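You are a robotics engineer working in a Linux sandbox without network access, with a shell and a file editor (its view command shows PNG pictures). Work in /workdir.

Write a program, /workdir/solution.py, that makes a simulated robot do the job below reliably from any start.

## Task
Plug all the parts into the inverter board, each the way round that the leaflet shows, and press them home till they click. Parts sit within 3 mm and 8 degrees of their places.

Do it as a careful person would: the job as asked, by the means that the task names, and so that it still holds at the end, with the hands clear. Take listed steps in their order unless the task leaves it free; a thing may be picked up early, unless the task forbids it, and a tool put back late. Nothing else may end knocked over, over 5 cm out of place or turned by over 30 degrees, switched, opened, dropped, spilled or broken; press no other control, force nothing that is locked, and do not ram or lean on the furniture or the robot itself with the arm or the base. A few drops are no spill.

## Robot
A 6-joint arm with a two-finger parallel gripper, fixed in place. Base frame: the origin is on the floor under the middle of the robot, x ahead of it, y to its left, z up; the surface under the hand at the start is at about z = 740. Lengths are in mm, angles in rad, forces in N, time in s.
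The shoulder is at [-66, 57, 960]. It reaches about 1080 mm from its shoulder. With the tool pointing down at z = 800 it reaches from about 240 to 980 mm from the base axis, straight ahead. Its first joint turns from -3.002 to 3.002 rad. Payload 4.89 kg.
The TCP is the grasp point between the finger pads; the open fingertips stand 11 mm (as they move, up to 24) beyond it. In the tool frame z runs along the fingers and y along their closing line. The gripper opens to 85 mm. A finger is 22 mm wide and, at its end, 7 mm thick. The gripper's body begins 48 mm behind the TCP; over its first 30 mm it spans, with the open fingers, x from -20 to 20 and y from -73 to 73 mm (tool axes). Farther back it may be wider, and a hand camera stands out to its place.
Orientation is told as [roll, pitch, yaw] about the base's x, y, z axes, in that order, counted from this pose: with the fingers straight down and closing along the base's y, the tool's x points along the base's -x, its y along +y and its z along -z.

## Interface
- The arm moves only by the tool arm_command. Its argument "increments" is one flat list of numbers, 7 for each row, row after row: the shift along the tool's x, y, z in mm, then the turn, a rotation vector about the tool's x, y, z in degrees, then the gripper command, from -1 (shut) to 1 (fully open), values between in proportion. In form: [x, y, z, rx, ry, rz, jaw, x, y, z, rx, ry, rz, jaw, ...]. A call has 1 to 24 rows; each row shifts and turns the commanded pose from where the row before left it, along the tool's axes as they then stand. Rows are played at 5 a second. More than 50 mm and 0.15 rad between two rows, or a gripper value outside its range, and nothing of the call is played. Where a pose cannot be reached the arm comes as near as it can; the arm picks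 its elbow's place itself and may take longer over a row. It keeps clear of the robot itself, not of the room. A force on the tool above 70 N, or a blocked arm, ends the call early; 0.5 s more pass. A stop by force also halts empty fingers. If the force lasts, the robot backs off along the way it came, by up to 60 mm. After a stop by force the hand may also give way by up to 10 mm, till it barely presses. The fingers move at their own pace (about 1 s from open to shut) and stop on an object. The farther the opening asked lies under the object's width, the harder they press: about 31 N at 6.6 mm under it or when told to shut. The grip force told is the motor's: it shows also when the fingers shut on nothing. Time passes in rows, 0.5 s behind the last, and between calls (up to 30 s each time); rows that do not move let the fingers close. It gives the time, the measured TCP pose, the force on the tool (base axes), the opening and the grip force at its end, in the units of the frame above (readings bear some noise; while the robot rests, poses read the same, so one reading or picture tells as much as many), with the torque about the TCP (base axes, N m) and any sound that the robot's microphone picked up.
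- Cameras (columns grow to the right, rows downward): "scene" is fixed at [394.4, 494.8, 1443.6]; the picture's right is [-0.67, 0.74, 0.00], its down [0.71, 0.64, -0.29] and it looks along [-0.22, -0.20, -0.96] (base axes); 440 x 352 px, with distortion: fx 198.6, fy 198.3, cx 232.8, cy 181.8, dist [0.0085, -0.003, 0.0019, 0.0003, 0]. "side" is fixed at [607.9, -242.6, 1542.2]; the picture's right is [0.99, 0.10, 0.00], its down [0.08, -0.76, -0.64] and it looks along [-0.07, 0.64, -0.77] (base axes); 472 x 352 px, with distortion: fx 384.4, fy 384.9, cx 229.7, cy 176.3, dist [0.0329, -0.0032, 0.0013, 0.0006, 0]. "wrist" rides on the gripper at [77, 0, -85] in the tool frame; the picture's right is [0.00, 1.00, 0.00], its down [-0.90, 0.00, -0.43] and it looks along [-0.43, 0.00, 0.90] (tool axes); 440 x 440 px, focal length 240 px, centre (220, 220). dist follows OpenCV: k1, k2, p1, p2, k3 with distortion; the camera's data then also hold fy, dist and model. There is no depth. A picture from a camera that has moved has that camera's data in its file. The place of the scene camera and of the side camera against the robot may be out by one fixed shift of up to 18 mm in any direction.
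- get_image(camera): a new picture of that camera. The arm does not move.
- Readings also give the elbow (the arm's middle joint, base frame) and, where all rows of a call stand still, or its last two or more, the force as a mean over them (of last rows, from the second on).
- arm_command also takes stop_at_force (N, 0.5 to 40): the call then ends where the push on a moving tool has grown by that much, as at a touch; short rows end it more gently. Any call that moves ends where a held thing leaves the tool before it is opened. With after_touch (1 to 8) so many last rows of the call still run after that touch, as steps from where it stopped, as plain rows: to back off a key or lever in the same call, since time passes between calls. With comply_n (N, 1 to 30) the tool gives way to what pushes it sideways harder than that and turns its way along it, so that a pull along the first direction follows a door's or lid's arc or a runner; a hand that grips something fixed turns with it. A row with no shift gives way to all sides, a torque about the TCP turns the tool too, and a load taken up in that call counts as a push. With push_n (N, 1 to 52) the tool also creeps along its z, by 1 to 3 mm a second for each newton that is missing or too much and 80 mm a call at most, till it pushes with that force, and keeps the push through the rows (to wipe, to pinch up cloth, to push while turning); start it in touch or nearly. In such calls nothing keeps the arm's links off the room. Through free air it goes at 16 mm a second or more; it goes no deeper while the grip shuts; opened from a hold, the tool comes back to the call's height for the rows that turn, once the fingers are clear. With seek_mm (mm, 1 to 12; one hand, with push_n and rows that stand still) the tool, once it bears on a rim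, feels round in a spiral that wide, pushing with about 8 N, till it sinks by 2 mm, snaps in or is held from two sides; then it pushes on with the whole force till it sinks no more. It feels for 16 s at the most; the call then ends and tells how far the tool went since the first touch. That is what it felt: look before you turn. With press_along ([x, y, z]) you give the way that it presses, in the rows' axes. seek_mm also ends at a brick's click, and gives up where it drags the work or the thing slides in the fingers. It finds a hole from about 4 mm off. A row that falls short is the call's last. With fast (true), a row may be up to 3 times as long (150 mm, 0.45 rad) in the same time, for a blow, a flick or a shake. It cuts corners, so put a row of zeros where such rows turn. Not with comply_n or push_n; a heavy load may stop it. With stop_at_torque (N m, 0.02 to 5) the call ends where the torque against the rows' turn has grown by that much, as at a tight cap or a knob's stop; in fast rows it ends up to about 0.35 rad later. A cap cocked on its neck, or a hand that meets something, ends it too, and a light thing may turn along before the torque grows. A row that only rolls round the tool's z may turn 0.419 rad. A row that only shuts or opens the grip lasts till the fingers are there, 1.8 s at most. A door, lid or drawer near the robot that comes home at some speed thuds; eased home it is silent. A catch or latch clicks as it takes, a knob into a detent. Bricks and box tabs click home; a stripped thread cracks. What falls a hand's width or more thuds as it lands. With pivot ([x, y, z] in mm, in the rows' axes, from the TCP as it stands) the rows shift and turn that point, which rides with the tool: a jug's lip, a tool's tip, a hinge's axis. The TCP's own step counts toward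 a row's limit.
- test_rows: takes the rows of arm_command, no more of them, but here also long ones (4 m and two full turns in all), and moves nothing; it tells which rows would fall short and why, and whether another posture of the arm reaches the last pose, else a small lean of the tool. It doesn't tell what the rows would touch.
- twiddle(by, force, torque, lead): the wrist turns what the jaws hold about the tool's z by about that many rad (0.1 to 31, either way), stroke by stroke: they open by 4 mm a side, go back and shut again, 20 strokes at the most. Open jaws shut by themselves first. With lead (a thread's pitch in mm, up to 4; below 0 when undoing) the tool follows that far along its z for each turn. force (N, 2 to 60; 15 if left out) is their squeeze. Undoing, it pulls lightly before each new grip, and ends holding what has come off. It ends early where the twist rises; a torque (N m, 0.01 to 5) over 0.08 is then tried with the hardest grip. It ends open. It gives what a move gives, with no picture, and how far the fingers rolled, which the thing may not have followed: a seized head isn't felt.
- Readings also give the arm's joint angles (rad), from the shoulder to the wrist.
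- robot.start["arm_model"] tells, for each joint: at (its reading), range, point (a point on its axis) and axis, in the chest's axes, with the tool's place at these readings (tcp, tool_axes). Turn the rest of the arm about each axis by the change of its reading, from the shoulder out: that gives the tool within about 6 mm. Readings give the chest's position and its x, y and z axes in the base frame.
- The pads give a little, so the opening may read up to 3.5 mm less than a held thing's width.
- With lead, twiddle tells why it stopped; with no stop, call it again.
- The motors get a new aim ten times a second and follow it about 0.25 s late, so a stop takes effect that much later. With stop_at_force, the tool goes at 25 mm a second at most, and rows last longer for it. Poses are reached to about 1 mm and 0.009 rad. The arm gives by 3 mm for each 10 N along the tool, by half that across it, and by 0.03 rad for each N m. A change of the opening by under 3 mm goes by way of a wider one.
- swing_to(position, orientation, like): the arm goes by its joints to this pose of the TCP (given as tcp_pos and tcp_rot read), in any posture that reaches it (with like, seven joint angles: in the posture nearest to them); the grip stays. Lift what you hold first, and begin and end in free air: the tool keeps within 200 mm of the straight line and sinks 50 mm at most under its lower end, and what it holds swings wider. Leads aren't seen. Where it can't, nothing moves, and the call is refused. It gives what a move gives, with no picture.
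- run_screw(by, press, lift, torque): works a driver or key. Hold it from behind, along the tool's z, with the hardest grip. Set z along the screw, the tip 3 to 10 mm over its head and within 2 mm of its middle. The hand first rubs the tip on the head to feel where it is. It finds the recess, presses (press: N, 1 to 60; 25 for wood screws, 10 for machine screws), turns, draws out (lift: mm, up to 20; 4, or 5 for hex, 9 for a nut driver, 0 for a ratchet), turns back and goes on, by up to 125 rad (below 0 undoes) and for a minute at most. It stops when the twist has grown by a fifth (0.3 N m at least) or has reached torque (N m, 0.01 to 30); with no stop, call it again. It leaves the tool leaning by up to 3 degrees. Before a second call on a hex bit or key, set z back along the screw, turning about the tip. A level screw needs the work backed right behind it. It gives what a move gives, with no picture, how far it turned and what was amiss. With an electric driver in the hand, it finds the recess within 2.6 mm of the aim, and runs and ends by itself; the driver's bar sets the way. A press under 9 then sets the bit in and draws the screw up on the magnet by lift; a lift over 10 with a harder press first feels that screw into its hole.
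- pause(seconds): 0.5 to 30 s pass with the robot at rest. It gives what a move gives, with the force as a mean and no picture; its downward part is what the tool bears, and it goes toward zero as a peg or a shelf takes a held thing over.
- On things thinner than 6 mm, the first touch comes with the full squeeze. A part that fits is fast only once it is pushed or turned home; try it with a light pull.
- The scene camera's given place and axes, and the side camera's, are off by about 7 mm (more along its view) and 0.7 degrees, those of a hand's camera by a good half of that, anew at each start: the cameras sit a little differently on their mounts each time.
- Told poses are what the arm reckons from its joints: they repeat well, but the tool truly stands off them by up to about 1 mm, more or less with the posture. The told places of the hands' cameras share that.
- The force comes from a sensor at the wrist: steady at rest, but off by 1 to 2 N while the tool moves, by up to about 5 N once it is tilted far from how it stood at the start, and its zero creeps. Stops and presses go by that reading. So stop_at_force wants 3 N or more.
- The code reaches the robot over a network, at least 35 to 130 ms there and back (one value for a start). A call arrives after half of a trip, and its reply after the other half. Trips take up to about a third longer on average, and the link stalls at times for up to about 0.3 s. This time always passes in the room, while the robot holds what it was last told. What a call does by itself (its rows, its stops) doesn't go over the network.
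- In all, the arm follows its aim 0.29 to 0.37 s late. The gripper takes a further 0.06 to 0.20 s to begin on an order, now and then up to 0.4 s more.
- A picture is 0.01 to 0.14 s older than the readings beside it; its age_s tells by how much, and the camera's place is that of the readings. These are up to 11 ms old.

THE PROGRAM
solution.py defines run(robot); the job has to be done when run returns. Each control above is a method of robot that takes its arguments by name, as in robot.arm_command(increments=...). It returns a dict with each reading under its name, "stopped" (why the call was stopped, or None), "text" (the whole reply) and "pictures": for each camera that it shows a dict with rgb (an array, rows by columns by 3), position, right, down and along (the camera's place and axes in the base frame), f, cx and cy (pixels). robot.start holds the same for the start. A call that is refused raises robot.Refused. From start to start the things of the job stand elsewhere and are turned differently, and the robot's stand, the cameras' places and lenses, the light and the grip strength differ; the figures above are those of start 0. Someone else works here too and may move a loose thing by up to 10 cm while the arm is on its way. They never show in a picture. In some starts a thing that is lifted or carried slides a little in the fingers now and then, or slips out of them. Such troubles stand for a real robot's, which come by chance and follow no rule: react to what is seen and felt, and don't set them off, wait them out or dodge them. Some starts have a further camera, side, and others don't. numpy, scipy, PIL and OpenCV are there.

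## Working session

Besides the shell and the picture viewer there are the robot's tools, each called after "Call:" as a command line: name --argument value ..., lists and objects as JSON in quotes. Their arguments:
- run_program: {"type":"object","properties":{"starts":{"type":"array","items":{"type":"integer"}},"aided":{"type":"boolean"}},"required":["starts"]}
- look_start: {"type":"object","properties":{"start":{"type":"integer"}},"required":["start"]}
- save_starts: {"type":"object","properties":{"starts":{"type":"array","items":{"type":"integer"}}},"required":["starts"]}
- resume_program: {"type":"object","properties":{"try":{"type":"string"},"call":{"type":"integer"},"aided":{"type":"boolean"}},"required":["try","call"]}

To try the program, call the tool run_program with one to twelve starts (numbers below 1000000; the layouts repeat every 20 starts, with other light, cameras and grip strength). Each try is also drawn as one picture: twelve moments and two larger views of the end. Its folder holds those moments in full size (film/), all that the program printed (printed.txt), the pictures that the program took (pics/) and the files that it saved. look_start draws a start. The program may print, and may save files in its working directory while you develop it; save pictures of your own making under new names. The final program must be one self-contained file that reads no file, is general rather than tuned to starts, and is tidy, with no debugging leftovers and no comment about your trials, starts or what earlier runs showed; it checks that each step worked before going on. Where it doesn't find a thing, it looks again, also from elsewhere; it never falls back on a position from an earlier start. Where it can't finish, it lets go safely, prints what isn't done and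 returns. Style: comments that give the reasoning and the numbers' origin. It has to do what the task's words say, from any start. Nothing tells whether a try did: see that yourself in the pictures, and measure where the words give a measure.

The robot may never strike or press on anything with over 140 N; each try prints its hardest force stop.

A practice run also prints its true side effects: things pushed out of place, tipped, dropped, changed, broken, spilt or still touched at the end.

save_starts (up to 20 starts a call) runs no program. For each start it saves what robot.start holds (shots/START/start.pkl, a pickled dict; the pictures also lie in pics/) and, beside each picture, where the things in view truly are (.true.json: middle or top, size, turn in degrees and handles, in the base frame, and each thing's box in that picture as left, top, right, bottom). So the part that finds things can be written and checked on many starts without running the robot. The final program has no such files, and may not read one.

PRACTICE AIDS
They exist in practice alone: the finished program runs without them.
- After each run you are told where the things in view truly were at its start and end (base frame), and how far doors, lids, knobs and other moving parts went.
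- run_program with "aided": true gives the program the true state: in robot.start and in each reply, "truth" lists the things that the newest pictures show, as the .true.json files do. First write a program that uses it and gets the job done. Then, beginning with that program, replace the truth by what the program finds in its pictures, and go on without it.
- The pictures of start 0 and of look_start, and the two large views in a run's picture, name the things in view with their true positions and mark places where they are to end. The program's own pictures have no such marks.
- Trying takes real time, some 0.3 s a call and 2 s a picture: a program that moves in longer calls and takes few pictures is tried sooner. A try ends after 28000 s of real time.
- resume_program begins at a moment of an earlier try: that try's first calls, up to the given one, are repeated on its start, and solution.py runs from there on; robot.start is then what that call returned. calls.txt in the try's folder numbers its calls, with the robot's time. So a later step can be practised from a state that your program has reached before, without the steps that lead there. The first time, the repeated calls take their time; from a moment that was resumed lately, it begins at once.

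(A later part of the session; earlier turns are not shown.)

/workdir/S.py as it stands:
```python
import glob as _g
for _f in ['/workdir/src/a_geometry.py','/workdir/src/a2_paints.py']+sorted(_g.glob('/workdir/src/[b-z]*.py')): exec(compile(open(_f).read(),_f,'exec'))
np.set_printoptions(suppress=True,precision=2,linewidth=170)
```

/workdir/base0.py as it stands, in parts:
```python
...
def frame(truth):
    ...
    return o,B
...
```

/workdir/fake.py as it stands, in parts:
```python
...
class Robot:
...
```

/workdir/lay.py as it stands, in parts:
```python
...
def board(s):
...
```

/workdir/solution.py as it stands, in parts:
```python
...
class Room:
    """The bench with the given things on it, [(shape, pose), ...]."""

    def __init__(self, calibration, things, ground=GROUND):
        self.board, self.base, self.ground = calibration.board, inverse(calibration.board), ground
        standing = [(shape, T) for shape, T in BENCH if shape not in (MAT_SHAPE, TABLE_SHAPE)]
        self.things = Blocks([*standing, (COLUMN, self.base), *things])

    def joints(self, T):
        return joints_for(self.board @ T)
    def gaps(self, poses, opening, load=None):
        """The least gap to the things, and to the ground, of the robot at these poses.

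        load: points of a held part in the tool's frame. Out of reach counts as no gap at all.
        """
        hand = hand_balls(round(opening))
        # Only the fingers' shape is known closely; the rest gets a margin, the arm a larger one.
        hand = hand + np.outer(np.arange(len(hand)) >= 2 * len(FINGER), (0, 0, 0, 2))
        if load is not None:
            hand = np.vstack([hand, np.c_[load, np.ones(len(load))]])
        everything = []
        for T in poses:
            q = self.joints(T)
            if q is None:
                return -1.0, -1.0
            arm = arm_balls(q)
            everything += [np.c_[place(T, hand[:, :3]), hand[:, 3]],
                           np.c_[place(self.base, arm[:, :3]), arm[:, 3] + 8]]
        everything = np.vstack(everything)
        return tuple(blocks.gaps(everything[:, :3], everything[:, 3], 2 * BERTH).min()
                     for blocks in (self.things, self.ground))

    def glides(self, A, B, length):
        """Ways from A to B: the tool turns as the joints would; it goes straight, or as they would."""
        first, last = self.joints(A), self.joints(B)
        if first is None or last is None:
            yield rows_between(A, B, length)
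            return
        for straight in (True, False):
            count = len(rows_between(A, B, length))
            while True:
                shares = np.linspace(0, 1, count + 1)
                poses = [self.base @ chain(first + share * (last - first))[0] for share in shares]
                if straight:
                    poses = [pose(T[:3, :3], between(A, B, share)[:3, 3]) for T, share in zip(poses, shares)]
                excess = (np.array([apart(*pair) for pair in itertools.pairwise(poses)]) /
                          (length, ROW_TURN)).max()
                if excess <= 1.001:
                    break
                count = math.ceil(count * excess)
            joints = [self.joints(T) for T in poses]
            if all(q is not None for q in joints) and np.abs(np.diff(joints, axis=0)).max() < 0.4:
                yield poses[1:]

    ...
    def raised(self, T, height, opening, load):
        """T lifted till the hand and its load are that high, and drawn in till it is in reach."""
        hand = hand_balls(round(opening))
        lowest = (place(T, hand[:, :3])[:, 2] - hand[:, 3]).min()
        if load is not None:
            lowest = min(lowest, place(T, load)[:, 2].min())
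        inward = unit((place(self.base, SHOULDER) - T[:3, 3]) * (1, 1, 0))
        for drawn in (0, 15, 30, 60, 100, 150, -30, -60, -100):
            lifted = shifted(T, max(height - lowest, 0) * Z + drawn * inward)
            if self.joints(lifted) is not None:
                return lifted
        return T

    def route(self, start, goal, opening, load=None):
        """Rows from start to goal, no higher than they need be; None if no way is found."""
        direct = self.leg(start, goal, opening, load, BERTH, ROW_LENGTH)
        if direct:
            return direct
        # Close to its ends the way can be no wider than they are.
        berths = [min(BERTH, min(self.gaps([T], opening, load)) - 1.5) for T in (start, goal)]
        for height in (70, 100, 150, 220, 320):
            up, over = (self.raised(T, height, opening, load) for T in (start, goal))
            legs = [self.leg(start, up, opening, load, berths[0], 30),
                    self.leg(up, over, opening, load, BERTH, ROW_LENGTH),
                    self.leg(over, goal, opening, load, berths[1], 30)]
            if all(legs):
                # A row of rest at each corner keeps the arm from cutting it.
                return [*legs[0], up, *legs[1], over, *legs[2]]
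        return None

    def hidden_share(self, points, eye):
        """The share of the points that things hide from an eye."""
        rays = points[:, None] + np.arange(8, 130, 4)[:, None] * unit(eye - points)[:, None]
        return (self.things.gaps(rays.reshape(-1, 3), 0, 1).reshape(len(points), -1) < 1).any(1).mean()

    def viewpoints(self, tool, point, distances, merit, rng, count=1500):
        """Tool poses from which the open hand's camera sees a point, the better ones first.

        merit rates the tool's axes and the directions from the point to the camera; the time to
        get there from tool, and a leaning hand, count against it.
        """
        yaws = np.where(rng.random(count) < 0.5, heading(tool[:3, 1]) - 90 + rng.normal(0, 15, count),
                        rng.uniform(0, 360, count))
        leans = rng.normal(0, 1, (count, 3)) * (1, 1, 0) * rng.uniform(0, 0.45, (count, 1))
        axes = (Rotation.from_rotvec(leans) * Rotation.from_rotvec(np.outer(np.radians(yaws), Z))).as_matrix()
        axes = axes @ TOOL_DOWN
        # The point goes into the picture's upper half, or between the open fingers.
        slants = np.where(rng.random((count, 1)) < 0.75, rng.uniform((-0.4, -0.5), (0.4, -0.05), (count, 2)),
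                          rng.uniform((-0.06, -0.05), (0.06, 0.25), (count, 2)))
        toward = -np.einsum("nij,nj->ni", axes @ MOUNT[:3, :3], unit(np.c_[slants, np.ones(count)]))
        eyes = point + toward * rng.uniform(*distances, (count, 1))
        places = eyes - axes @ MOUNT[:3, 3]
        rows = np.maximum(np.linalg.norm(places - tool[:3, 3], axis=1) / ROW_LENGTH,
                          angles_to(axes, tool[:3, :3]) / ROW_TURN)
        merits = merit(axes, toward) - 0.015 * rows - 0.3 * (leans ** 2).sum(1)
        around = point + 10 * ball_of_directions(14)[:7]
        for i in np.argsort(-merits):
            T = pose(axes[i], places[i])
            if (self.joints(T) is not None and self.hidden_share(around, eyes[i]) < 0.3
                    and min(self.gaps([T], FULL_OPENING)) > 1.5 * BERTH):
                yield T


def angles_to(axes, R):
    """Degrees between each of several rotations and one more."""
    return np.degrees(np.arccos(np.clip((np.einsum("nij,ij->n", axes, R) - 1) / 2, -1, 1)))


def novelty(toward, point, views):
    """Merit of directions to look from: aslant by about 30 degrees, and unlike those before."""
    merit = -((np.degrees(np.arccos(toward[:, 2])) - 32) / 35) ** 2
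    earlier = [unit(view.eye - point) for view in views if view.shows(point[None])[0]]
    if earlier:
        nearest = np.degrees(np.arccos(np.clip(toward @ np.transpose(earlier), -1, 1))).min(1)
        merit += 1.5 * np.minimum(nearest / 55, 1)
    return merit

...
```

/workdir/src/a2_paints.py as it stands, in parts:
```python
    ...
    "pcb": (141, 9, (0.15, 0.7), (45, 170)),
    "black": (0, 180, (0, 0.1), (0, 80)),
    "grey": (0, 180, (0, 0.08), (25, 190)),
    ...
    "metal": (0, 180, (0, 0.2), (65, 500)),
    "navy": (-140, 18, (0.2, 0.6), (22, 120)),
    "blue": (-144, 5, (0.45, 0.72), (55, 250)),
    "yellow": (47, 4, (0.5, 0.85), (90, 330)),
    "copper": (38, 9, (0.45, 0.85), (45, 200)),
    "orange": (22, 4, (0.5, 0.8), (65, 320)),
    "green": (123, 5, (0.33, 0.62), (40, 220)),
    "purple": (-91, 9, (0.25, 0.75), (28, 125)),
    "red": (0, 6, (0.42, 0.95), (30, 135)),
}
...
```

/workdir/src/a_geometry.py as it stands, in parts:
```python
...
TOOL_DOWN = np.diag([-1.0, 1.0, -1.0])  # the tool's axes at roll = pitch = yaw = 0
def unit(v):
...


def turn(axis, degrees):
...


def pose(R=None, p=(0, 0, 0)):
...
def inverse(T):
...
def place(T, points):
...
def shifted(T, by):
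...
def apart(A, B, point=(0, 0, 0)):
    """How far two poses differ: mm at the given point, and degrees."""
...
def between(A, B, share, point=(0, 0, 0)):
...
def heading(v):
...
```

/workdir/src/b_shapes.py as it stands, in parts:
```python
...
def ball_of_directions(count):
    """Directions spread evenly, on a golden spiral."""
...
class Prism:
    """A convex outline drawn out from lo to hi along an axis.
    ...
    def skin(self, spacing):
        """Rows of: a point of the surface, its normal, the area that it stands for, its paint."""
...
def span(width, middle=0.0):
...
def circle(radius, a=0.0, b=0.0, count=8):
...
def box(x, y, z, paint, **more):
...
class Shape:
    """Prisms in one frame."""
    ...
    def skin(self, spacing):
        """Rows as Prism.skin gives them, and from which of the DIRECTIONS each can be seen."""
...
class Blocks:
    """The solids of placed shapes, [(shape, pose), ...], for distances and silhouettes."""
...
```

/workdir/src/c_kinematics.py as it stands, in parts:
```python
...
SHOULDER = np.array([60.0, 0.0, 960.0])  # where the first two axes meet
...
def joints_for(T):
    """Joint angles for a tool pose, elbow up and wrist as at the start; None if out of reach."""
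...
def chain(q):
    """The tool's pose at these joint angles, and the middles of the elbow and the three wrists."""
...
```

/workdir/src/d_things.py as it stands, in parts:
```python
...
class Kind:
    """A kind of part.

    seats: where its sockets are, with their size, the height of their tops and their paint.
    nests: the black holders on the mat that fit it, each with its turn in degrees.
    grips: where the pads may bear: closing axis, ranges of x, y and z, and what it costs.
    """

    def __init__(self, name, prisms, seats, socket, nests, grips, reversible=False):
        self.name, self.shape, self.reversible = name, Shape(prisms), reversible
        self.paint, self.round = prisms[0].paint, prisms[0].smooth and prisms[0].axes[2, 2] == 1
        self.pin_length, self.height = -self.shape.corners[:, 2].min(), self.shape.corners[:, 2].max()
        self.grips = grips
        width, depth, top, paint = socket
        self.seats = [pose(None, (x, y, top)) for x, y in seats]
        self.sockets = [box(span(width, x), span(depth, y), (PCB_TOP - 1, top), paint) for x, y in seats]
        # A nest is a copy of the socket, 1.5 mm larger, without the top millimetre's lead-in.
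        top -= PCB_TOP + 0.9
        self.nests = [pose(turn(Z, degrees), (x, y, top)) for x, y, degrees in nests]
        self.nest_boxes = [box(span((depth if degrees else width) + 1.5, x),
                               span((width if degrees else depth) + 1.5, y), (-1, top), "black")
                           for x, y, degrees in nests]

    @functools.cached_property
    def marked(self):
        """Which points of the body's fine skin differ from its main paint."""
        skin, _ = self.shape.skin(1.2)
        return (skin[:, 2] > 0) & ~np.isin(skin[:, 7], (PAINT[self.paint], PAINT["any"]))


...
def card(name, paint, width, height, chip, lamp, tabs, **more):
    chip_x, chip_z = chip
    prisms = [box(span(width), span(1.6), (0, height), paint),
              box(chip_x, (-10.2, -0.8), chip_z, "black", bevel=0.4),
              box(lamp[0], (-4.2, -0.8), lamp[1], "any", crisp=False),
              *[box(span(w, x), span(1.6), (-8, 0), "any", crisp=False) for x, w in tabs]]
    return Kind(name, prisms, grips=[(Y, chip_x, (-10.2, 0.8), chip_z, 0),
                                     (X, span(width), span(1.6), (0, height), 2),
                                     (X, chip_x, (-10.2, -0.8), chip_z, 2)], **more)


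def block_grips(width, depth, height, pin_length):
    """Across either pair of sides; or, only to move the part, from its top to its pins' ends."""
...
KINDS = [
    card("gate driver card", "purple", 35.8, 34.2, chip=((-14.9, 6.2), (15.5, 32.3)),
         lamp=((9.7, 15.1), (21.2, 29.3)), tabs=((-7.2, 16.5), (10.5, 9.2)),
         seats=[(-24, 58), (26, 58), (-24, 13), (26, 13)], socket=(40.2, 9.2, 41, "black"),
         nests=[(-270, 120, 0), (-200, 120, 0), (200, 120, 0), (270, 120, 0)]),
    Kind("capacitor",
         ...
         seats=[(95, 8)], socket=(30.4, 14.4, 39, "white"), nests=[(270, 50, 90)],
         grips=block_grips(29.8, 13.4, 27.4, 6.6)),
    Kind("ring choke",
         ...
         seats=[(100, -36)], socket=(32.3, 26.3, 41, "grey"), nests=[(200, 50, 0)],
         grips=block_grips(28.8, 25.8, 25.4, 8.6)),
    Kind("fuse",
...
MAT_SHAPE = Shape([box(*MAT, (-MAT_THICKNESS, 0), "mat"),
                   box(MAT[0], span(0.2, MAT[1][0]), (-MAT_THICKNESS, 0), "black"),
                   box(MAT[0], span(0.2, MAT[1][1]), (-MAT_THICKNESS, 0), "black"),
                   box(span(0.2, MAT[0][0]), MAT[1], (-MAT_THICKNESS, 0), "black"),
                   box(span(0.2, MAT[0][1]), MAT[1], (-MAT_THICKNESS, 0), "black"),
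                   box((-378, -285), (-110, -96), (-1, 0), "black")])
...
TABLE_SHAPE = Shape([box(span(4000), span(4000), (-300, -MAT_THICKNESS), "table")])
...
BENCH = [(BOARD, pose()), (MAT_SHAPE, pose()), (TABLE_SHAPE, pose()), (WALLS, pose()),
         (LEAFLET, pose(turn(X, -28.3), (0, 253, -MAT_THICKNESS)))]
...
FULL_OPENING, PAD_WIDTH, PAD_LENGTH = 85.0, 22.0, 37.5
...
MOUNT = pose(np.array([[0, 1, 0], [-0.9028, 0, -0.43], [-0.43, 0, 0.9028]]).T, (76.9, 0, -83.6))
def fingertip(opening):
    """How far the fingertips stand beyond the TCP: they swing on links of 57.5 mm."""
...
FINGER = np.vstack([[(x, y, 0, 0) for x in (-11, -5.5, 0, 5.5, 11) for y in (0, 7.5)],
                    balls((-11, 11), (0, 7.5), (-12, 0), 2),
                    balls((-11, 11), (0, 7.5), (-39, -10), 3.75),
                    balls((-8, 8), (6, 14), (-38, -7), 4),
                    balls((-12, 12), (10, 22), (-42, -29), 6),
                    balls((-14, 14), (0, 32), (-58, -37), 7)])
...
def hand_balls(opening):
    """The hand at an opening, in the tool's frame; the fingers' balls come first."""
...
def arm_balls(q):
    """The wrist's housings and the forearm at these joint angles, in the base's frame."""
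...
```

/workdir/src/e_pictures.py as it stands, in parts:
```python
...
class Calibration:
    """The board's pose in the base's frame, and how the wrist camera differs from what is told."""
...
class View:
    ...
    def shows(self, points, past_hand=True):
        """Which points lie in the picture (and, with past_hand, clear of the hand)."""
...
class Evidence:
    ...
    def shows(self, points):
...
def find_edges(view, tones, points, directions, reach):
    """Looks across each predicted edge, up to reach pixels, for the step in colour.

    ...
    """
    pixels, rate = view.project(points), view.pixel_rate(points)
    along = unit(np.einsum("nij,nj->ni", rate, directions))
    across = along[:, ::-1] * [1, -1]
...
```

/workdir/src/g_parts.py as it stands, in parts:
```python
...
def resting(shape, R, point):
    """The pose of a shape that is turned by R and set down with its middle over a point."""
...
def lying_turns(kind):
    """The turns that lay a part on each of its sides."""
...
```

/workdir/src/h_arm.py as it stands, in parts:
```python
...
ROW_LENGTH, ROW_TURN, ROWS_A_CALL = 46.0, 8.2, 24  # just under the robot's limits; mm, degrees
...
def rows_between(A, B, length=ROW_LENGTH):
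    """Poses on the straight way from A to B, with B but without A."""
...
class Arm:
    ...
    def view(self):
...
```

```bash
cd /workdir; python3 - <<'E'
import re
def sub(f,a,b,n=1):
    s=open(f).read(); assert s.count(a)>=1,(f,a); open(f,'w').write(s.replace(a,b) if n==0 else s.replace(a,b,n))
f='src/a2_paints.py'
sub(f,'"black": (0, 180, (0, 0.1), (0, 80))','"black": (0, 180, (0, 0.1), (0, 90))')
sub(f,'"navy": (-140, 18, (0.2, 0.6), (22, 120))','"navy": (-137, 20, (0.13, 0.6), (22, 170))')
sub(f,'"blue": (-144, 5, (0.45, 0.72), (55, 250))','"blue": (-144, 5, (0.38, 0.72), (55, 270))')
sub(f,'"yellow": (47, 4, (0.5, 0.85), (90, 330))','"yellow": (50, 7, (0.42, 0.85), (90, 330))')
sub(f,'"orange": (22, 4, (0.5, 0.8), (65, 320))','"orange": (22, 4, (0.43, 0.8), (65, 320))')
sub(f,'"green": (123, 5, (0.33, 0.62), (40, 220))','"green": (123, 5, (0.29, 0.62), (40, 220))')
sub(f,'"purple": (-91, 9, (0.25, 0.75), (28, 125))','"purple": (-88, 11, (0.18, 0.75), (28, 140))')
sub(f,'"red": (0, 6, (0.42, 0.95), (30, 135))','"red": (0, 6, (0.32, 0.95), (30, 150))')
f='src/d_things.py'
sub(f,'''    grips: where the pads may bear: closing axis, ranges of x, y and z, and what it costs.
    """

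    def __init__(self, name, prisms, seats, socket, nests, grips, reversible=False):
        self.name, self.shape, self.reversible = name, Shape(prisms), reversible
''','''    grips: where the pads may bear: closing axis, ranges of x, y and z, and what it costs.
    A keyed part's pins fit one way round only; a reversible part is right either way round.
    """

    def __init__(self, name, prisms, seats, socket, nests, grips, keyed=False, reversible=False):
        self.name, self.shape, self.keyed, self.reversible = name, Shape(prisms), keyed, reversible
''')
sub(f,"(X, chip_x, (-10.2, -0.8), chip_z, 2)], **more)","(X, chip_x, (-10.2, -0.8), chip_z, 2)], keyed=True, **more)")
sub(f,"grips=block_grips(29.8, 13.4, 27.4, 6.6))","grips=block_grips(29.8, 13.4, 27.4, 6.6), keyed=True)")
sub(f,"grips=block_grips(28.8, 25.8, 25.4, 8.6))","grips=block_grips(28.8, 25.8, 25.4, 8.6), keyed=True)")
E
cat > src/i_room.py <<'E'

# ======================================================================================
# Keeping clear of things: routes and viewpoints
# ======================================================================================

BERTH = 12.0  # kept on the way, where the arm lags and cuts corners by a few mm
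GROUND = Blocks([(MAT_SHAPE, pose()), (TABLE_SHAPE, pose())])
COLUMN = Shape([Prism(circle(90, *SHOULDER[:2]), 0, SHOULDER[2] + 90, "any", smooth=True)])
# Loose parts may be anywhere by now. None is taller than this, so all sideways moves pass over it.
CLUTTER = Blocks([(TABLE_SHAPE, pose(None, 58 * Z))])
# The same for a part that is not accounted for, and may lie on the board.
ON_BOARD = Shape([box(span(280), span(180), (0, 105), "any")])


class Room:
    """The bench with the given things on it, [(shape, pose), ...]."""

    def __init__(self, calibration, things):
        self.board, self.base = calibration.board, inverse(calibration.board)
        standing = [(shape, T) for shape, T in BENCH if shape not in (MAT_SHAPE, TABLE_SHAPE)]
        self.things = Blocks([*standing, (COLUMN, self.base), *things])

    def joints(self, T):
        return joints_for(self.board @ T)

    def gaps(self, poses, opening, load=None, ground=GROUND):
        """The least gap to the things, and to the ground, of the robot at these poses.

        load: points of a held part in the tool's frame. Out of reach counts as no gap at all.
        """
        hand = hand_balls(round(opening))
        # Only the fingers' shape is known closely; the rest gets a margin, the arm a larger one.
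        hand = hand + np.outer(np.arange(len(hand)) >= 2 * len(FINGER), (0, 0, 0, 2))
        if load is not None:
            hand = np.vstack([hand, np.c_[load, np.ones(len(load))]])
        everything = []
        for T in poses:
            q = self.joints(T)
            if q is None:
                return -99.0, -99.0
            arm = arm_balls(q)
            everything += [np.c_[place(T, hand[:, :3]), hand[:, 3]],
                           np.c_[place(self.base, arm[:, :3]), arm[:, 3] + 8]]
        everything = np.vstack(everything)
        return tuple(blocks.gaps(everything[:, :3], everything[:, 3], 2 * BERTH).min()
                     for blocks in (self.things, ground))

    def glides(self, A, B, length):
        """Ways from A to B: the tool turns as the joints would; it goes straight, or as they would."""
        first, last = self.joints(A), self.joints(B)
        if first is None or last is None:
            yield rows_between(A, B, length)
            return
        for straight in (True, False):
            count = len(rows_between(A, B, length))
            while True:
                shares = np.linspace(0, 1, count + 1)
                poses = [self.base @ chain(first + share * (last - first))[0] for share in shares]
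                if straight:
                    poses = [pose(T[:3, :3], between(A, B, share)[:3, 3]) for T, share in zip(poses, shares)]
                excess = (np.array([apart(*pair) for pair in itertools.pairwise(poses)]) /
                          (length, ROW_TURN)).max()
                if excess <= 1.001:
                    break
                count = math.ceil(count * excess)
            joints = [self.joints(T) for T in poses]
            if all(q is not None for q in joints) and np.abs(np.diff(joints, axis=0)).max() < 0.4:
                yield poses[1:]

    def leg(self, A, B, opening, load, upright=None):
        """Rows of a clear way from A to B, or None. An upright leg gives its lower end."""
        ground, berth, length = CLUTTER, BERTH, ROW_LENGTH
        if upright is not None:
            # Close to its end the way can be no wider than that is.
            ground, berth, length = GROUND, min(BERTH, min(self.gaps([upright], opening, load)) - 1.5), 25
        for poses in self.glides(A, B, length):
            halfway = [between(a, b, 0.5) for a, b in zip([A, *poses], poses)]
            if min(self.gaps(poses + halfway, opening, load, ground)) >= berth:
                return poses
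        return None

    def raised(self, T, height, opening, load=None):
        """T lifted till the hand and its load are that high, and drawn in till it is in reach."""
        hand = hand_balls(round(opening))
        lowest = (place(T, hand[:, :3])[:, 2] - hand[:, 3]).min()
        if load is not None:
            lowest = min(lowest, place(T, load)[:, 2].min())
        inward = unit((place(self.base, SHOULDER) - T[:3, 3]) * (1, 1, 0))
        for drawn in (0, 15, 30, 60, 100, 150, -30, -60, -100):
            lifted = shifted(T, max(height - lowest, 0) * Z + drawn * inward)
            if self.joints(lifted) is not None:
                return lifted
        return T

    def route(self, start, goal, opening, load=None):
        """Rows from start to goal, no higher than they need be; None if no way is found."""
        if min(self.gaps([goal], opening, load)) < 1:
            return None
        direct = self.leg(start, goal, opening, load)
        if direct:
            return direct
        for height in (70, 100, 125, 160, 220, 320):
            up, over = (self.raised(T, height, opening, load) for T in (start, goal))
            legs = [self.leg(start, up, opening, load, start), self.leg(up, over, opening, load),
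                    self.leg(over, goal, opening, load, goal)]
            if all(legs):
                # A row of rest at each corner keeps the arm from cutting it.
                return [*legs[0], up, *legs[1], over, *legs[2]]
        return None

    def hidden_share(self, points, eye):
        """The share of the points that things hide from an eye."""
        rays = points[:, None] + np.arange(8, 130, 4)[:, None] * unit(eye - points)[:, None]
        return (self.things.gaps(rays.reshape(-1, 3), 0, 1).reshape(len(points), -1) < 1).any(1).mean()

    def viewpoints(self, tool, point, distances, merit, rng, count=1500):
        """Tool poses from which the open hand's camera sees a point, the better ones first.

        merit rates the tool's axes and the directions from the point to the camera; the time to
        get there from tool, and a leaning hand, count against it.
        """
        yaws = np.where(rng.random(count) < 0.5, heading(tool[:3, 1]) - 90 + rng.normal(0, 15, count),
                        rng.uniform(0, 360, count))
        leans = rng.normal(0, 1, (count, 3)) * (1, 1, 0) * rng.uniform(0, 0.45, (count, 1))
        axes = (Rotation.from_rotvec(leans) * Rotation.from_rotvec(np.outer(np.radians(yaws), Z))).as_matrix()
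        axes = axes @ TOOL_DOWN
        # The point goes into the picture's upper half, or between the open fingers.
        slants = np.where(rng.random((count, 1)) < 0.75, rng.uniform((-0.4, -0.5), (0.4, -0.05), (count, 2)),
                          rng.uniform((-0.06, -0.05), (0.06, 0.25), (count, 2)))
        toward = -np.einsum("nij,nj->ni", axes @ MOUNT[:3, :3], unit(np.c_[slants, np.ones(count)]))
        eyes = point + toward * rng.uniform(*distances, (count, 1))
        places = eyes - axes @ MOUNT[:3, 3]
        rows = np.maximum(np.linalg.norm(places - tool[:3, 3], axis=1) / ROW_LENGTH,
                          angles_to(axes, tool[:3, :3]) / ROW_TURN)
        merits = merit(axes, toward) - 0.015 * rows - 0.3 * (leans ** 2).sum(1)
        around = point + 10 * ball_of_directions(14)[:7]
        for i in np.argsort(-merits):
            T = pose(axes[i], places[i])
            # Some 15 mm more stay free, which the fingertips take up as the hand shuts.
            if (self.joints(T) is not None and min(self.gaps([T], FULL_OPENING, None, CLUTTER)) > BERTH + 4
                    and self.hidden_share(around, eyes[i]) < 0.3):
                yield T


def angles_to(axes, R):
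    """Degrees between each of several rotations and one more."""
    return np.degrees(np.arccos(np.clip((np.einsum("nij,ij->n", axes, R) - 1) / 2, -1, 1)))


def novelty(toward, point, views):
    """Merit of directions to look from: aslant by about 30 degrees, and unlike those before."""
    merit = -((np.degrees(np.arccos(toward[:, 2])) - 32) / 35) ** 2
    earlier = [unit(view.eye - point) for view in views if view.shows(point[None])[0]]
    if earlier:
        nearest = np.degrees(np.arccos(np.clip(toward @ np.transpose(earlier), -1, 1))).min(1)
        merit += 1.5 * np.minimum(nearest / 55, 1)
    return merit
E
sed -i 's/            # Some 15 mm more stay free, which the fingertips take up as the hand shuts./            # So much is free that the fingers may shut there: their tips go 13 mm farther out./' src/i_room.py
cat > src/j_grasps.py <<'E'

# ======================================================================================
# Choosing how to hold a part, and where to take it
#
# A hold is the tool's pose in the part's frame. The same hold has to suit the place where the
# part is and the place where it goes: a part that lies on its side is taken with the hand
# leaning one way and plugged in with it leaning the other. Costs are in arbitrary units; an easy
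# grasp from above comes to about 4.
# ======================================================================================

SLACKS = (6.0, 4.0, 2.5)  # how far each open pad may stand off the part, the widest first
LEAST_GAP = 1.2  # about what the arm and the pictures together may be out by
MOST_LEAN = 63.0  # beyond this the wrist comes too near the table
DETOUR = 3.0  # the cost of setting a part down and taking it again
HALF_TURN = pose(turn(Z, 180))


class Way:
    """A bearing of the hand on a part: its axes, its opening, the TCP's places and their costs."""

    def __init__(self, axes, width, places, costs):
        self.axes, self.width, self.places, self.costs = axes, width, places, costs


def way_to_hold(kind, grip, axes):
    """Rates each place of the pads on the gripped faces by the patch that they would bear on."""
    closing, *ranges, grip_cost = grip
    low, high = np.transpose(ranges)
    middle, width = (low + high) / 2, (high - low) @ closing
    spreads = [np.linspace(-size / 2, size / 2, math.ceil(size / 1.2) + 1) for size in (high - low) * (1 - closing)]
    face = np.array(list(itertools.product(*spreads))) @ axes
    body = (kind.shape.skin(1.2)[0][:, :3] - middle) @ axes
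    proud = body[np.abs(body[:, 1]) > width / 2 + 0.6]

    def inset(points, x, tip):
        return np.min([PAD_WIDTH / 2 - np.abs(points[:, 0] - x), tip - points[:, 2],
                       points[:, 2] - tip + PAD_LENGTH], axis=0)

    places, costs = [], []
    for x, depth in itertools.product(range(-12, 13, 3), (3, 4.2, 5.4, 6.6, 8, 10, 12, 14.5, 17, 20, 23)):
        tip = face[:, 2].min() + depth
        insets = inset(face, x, tip)
        # The pads must not meet a wider stretch of the part, nor the part reach the links.
        if insets.max() < 2.4 or (inset(proud, x, tip) > -LEAST_GAP).any() or tip - body[:, 2].min() > 42:
            continue
        patch = face[insets > 1]
        spread = np.sqrt(patch.var(0).sum()) + 0.3
        # A push from a patch that is not over the pins would turn the part between the pads.
        lever = np.linalg.norm((middle + axes @ patch.mean(0))[:2] * (1 - closing[:2]))
        places.append(middle + axes @ (x, 0, tip - fingertip(width)))
        costs.append(grip_cost + 5 / insets.max() + (5 + lever) / spread + depth / 30)
    return Way(axes, width, np.array(places), np.array(costs))


@functools.lru_cache(maxsize=None)
def ways_to_hold(kind):
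    ways = []
    for grip, degrees in itertools.product(kind.grips, range(0, 360, 15)):
        closing = grip[0]
        z = turn(closing, degrees) @ np.roll(closing, 1)
        way = way_to_hold(kind, grip, np.array([np.cross(closing, z), closing, z]).T)
        if len(way.places):
            for spin in [turn(Z, roll) for roll in range(0, 360, 15 if kind.round else 360)]:
                ways += [Way(spin @ way.axes * flip, way.width, way.places @ spin.T, way.costs)
                         for flip in ((1, 1, 1), (-1, -1, 1))]
    return ways


def stand_off(kind, T, tool, width):
    """The tool's pose from which open fingers slide down along their pads onto a part at T."""
    up = unit(Z - tool[2, 1] * tool[:3, 1])
    lowest = place(tool, hand_balls(round(width))[:2 * len(FINGER), :3])[:, 2].min()
    return shifted(tool, up * (place(T, kind.shape.corners)[:, 2].max() + 12 - lowest) / up[2])


def gap_cost(gaps):
    return np.where(gaps >= LEAST_GAP, 6 / np.clip(gaps, LEAST_GAP, SLACKS[0]), np.inf)


class Stop:
    """A pose at which a part rests or is to rest, and how well the hand gets at it there.

    use: "start", "seat", "nest" or "floor". toll: the cost of the rest of the way to a seat.
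    """

    def __init__(self, room, kind, T, use, toll=0.0):
        self.room, self.kind, self.pose, self.use, self.toll = room, kind, T, use, toll
        self.own = Blocks([(kind.shape, T)])
        self.bearing_cost = functools.cache(self.bearing_cost)
        self.finger_room = functools.cache(self.finger_room)

    def bearing_cost(self, way):
        """Leaning costs; and so does a camera that would see the pins' holes from a flat angle."""
        tool = self.pose @ pose(way.axes, way.places[0])
        lean = np.degrees(np.arccos(np.clip(-tool[2, 2], -1, 1)))
        if lean > MOST_LEAN or self.room.joints(tool) is None:
            return np.inf
        flatness = 1 - unit(tool[:3, :3] @ MOUNT[:3, 3])[2]
        return self.toll + (lean / 50) ** 2 + flatness * (1.5 if self.use in ("seat", "nest") else 0.3)

    def finger_room(self, way):
        """For each of a way's places: the least gap round the fingers, at the slack that suits best."""
        axes, places = self.pose[:3, :3] @ way.axes, place(self.pose, way.places)

        def gaps(blocks, opening):
            fingers = hand_balls(round(opening))[:2 * len(FINGER)]
            points = (places[:, None] + fingers[:, :3] @ axes.T).reshape(-1, 3)
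            return blocks.gaps(points, np.tile(fingers[:, 3], len(places)), SLACKS[0]).reshape(len(places), -1).min(1)

        shut = np.where(gaps(GROUND, way.width) < LEAST_GAP, 0, gaps(self.room.things, way.width))
        opened = np.array([np.min([gaps(blocks, way.width + 2 * slack) for blocks in (self.room.things, self.own)] +
                                  [np.where(gaps(GROUND, way.width + 2 * slack) < LEAST_GAP, 0, slack)], axis=0)
                           for slack in SLACKS])
        return np.minimum(shut, opened.max(0)), np.take(SLACKS, opened.argmax(0))

    def clearance(self, hold, width, slack):
        """The least gap round the whole robot, as it comes and goes with a hold."""
        tool = self.pose @ hold
        away = stand_off(self.kind, self.pose, tool, width)
        gaps = []
        for opening, end in ((width + 2 * slack, away), (width, shifted(tool, 50 * Z))):
            things, ground = self.room.gaps([tool, *rows_between(tool, end, 8)], opening)
            gaps.append(things if ground > LEAST_GAP - 0.1 else ground)
        return min(gaps)

    def hidden_share(self, hold):
        points = place(self.pose, self.kind.shape.middle + 8 * ball_of_directions(8))
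        return self.room.hidden_share(points, (self.pose @ hold @ MOUNT)[:3, 3])


class Move:
    """Taking a part to a goal with a hold; slacks are those for taking it and for letting it go."""

    def __init__(self, cost=np.inf, goal=None, hold=None, width=0.0, slacks=(0, 0)):
        self.cost, self.goal, self.hold, self.width, self.slacks = cost, goal, hold, width, slacks


def best_move(start, goals, best=Move()):
    """The cheapest move from a stop to one of the goals, if it beats the best so far."""
    ways = [way for way in ways_to_hold(start.kind) if start.bearing_cost(way) < best.cost]
    # The closer checks take time, so they go to the likeliest first and end when none can win.
    options = [(start.bearing_cost(way) + goal.bearing_cost(way), way, goal) for way in ways for goal in goals]
    for bearings, way, goal in sorted(options, key=lambda option: option[0] + option[1].costs.min()):
        if bearings + way.costs.min() + 2 * gap_cost(SLACKS[0]) >= best.cost:
            break
        gaps, slacks = np.transpose([stop.finger_room(way) for stop in (start, goal)], (1, 2, 0))
        costs = bearings + way.costs + gap_cost(gaps).sum(1)
        for i in np.argsort(costs)[:5]:
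            if costs[i] >= best.cost:
                break
            hold = pose(way.axes, way.places[i])
            clear = [stop.clearance(hold, way.width, slack) for stop, slack in zip((start, goal), slacks[i])]
            cost = (bearings + way.costs[i] + gap_cost(np.minimum(gaps[i], clear)).sum() +
                    goal.hidden_share(hold))
            if cost < best.cost:
                best = Move(cost, goal, hold, way.width, slacks[i])
    return best


def free_spots(room, near):
    """Places on the mat with room all round, where the arm reaches well with any lean."""
    spots = np.array([(x, y, 0.0) for x in range(-350, 351, 20) for y in range(-75, 200, 20)])
    free = room.things.gaps(spots + 8 * Z, 0, 75)
    # Half-way out, the hand can lean toward the base as well as away from it.
    reach = np.linalg.norm((place(room.board, spots) - SHOULDER)[:, :2], axis=1)
    merits = free - 0.15 * np.abs(reach - 560) - 0.02 * np.linalg.norm(spots - near, axis=1)
    return spots[[i for i in np.argsort(-merits) if free[i] > 40]]


def lying_poses(kind, spot):
    """The part on its broad sides, which it won't fall off, in each of twelve headings."""
    heights = [np.ptp(kind.shape.corners @ R[2]) for R in lying_turns(kind)]
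    return [resting(kind.shape, turn(Z, yaw) @ R, spot) for R, height in zip(lying_turns(kind), heights)
            if height < min(heights) + 4 for yaw in range(0, 360, 30)]


def plan_move(room, kind, T, seats, nests):
    """The first move on the cheapest way to a seat: straight, by a nest, or by lying it down anew."""
    start = Stop(room, kind, T, "start")
    goals = [Stop(room, kind, seat @ twin, "seat") for seat in seats
             for twin in (pose(), HALF_TURN)[:1 + kind.reversible]]
    best = best_move(start, goals)
    for use, poses in (("nest", [nest @ twin for nest in nests for twin in (pose(), HALF_TURN)[:2 - kind.keyed]]),
                       ("floor", [T for spot in free_spots(room, T[:3, 3])[:1] for T in lying_poses(kind, spot)])):
        # No two moves cost less than 7 and the detour; a nest is surer than the floor.
        if best.cost < (7 if use == "nest" else 14) + DETOUR:
            break
        stations = [Stop(room, kind, T, use) for T in poses]
        for station in stations:
            if best_move(start, [station], Move(best.cost - DETOUR - 3.5)).goal:
                onward = best_move(Stop(room, kind, station.pose, "start"), goals).cost
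                station = Stop(room, kind, station.pose, use, DETOUR + onward)
                best = best_move(start, [station], best)
            if use == "nest":
                goals = [*goals, station] if station.toll else goals
    return best
E
cat > test_plan.py <<'E'
from S import *
import fake,sys,time
def d(m,T):
    if not m.goal: return 'NONE'
    a,b=T@m.hold,m.goal.pose@m.hold; L=lambda t:np.degrees(np.arccos(-t[2,2]))*np.sign(t[2,0]+1e-3)
    return f"{m.goal.use:5s} {m.cost:5.1f} w{m.width:4.1f} lean {L(a):3.0f} {L(b):3.0f} slack {m.slacks} tip {place(m.hold,(0,0,fingertip(m.width))).round(1)}"
for n in map(int,sys.argv[1:]):
    r=fake.Robot(n); c=Calibration(); c.board=r.B; print('start',n)
    for k in KINDS:
        seats=list(k.seats)
        for p in sorted([p for p in r.parts if p.kind is k],key=lambda p:p.T[2,2]):
            for step in range(4):
                t=time.time(); room=Room(c,[(o.kind.shape,o.T) for o in r.parts if o is not p])
                nests=[N for N in k.nests if all(apart(N,o.T)[0]>15 for o in r.parts)]
                m=plan_move(room,k,p.T,seats,nests)
                if len(sys.argv)<4 or not m.goal or m.cost>8: print(f"  {k.name[:8]:8s} r{np.linalg.norm((r.B@p.T)[:2,3]):5.0f} up{p.T[2,2]:4.1f}",d(m,p.T),'%.1fs'%(time.time()-t))
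                if not m.goal: break
                p.T=m.goal.pose
                if m.goal.use=='seat': seats=[s for s in seats if apart(s,p.T)[0]>5]; break
E
export OMP_NUM_THREADS=1; time python3 test_plan.py 0
```

```text
start 0
  gate dri r  792 up 1.0 seat    4.2 w11.0 lean  15  15 slack [6. 6.] tip [ 0.5 -4.7 18.8] 0.8s
  gate dri r  789 up 1.0 seat    4.2 w11.0 lean  15  15 slack [6. 6.] tip [ 0.5 -4.7 18.8] 0.2s
  gate dri r  885 up 1.0 seat    4.2 w11.0 lean  15  15 slack [6. 6.] tip [ 0.5 -4.7 18.8] 0.1s
  gate dri r  919 up 1.0 seat    4.2 w11.0 lean  15  15 slack [6. 6.] tip [ 0.5 -4.7 18.8] 0.1s
  capacito r  647 up 1.0 seat    4.3 w30.0 lean  15  15 slack [6. 6.] tip [ 0.   4.1 16.4] 0.6s
  capacito r  611 up 1.0 seat    4.3 w30.0 lean  15  15 slack [6. 6.] tip [ 0.   4.1 16.4] 0.1s
  capacito r  825 up 1.0 seat    4.3 w30.0 lean  15  15 slack [6. 6.] tip [ 0.   4.1 16.4] 0.1s
  current  r  741 up 0.0 seat    7.2 w29.8 lean -30  60 slack [6. 6.] tip [ 0.  -1.  21.2] 0.8s
  ring cho r  968 up 0.0 floor  15.4 w37.0 lean  15  15 slack [6. 6.] tip [ 0.   5.7 24.8] 11.5s
  ring cho r  595 up 0.0 seat    7.6 w37.0 lean  60 -30 slack [6. 6.] tip [ 0.  -2.3 15.2] 0.7s
  control  r  772 up 1.0 seat    4.1 w11.0 lean  15  15 slack [6. 6.] tip [-2.5 -4.7 23.8] 0.8s
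  relay    r  724 up 1.0 seat    4.2 w25.8 lean   0   0 slack [6. 6.] tip [-0.   0.  18.8] 1.0s
  fuse     r  753 up 0.0 seat    8.5 w28.8 lean -30  60 slack [6. 6.] tip [ 0.  -2.6 12.5] 1.9s
  fuse     r  576 up 0.0 floor  16.9 w28.8 lean   0   0 slack [6. 6.] tip [ 0.  -2.1  2. ] 11.0s
  fuse     r  599 up 0.0 seat    8.9 w28.8 lean -30  60 slack [6. 4.] tip [ 0.   2.6 12.5] 0.9s
  green te r  872 up 1.0 seat    4.1 w16.7 lean   0   0 slack [6. 6.] tip [0.  0.  8.8] 0.7s
  orange t r  568 up 1.0 seat    4.3 w20.2 lean   0   0 slack [6. 6.] tip [ 0.  -0.   8.8] 1.1s
real	0m32.981s
user	0m32.656s
sys	0m0.097s
```

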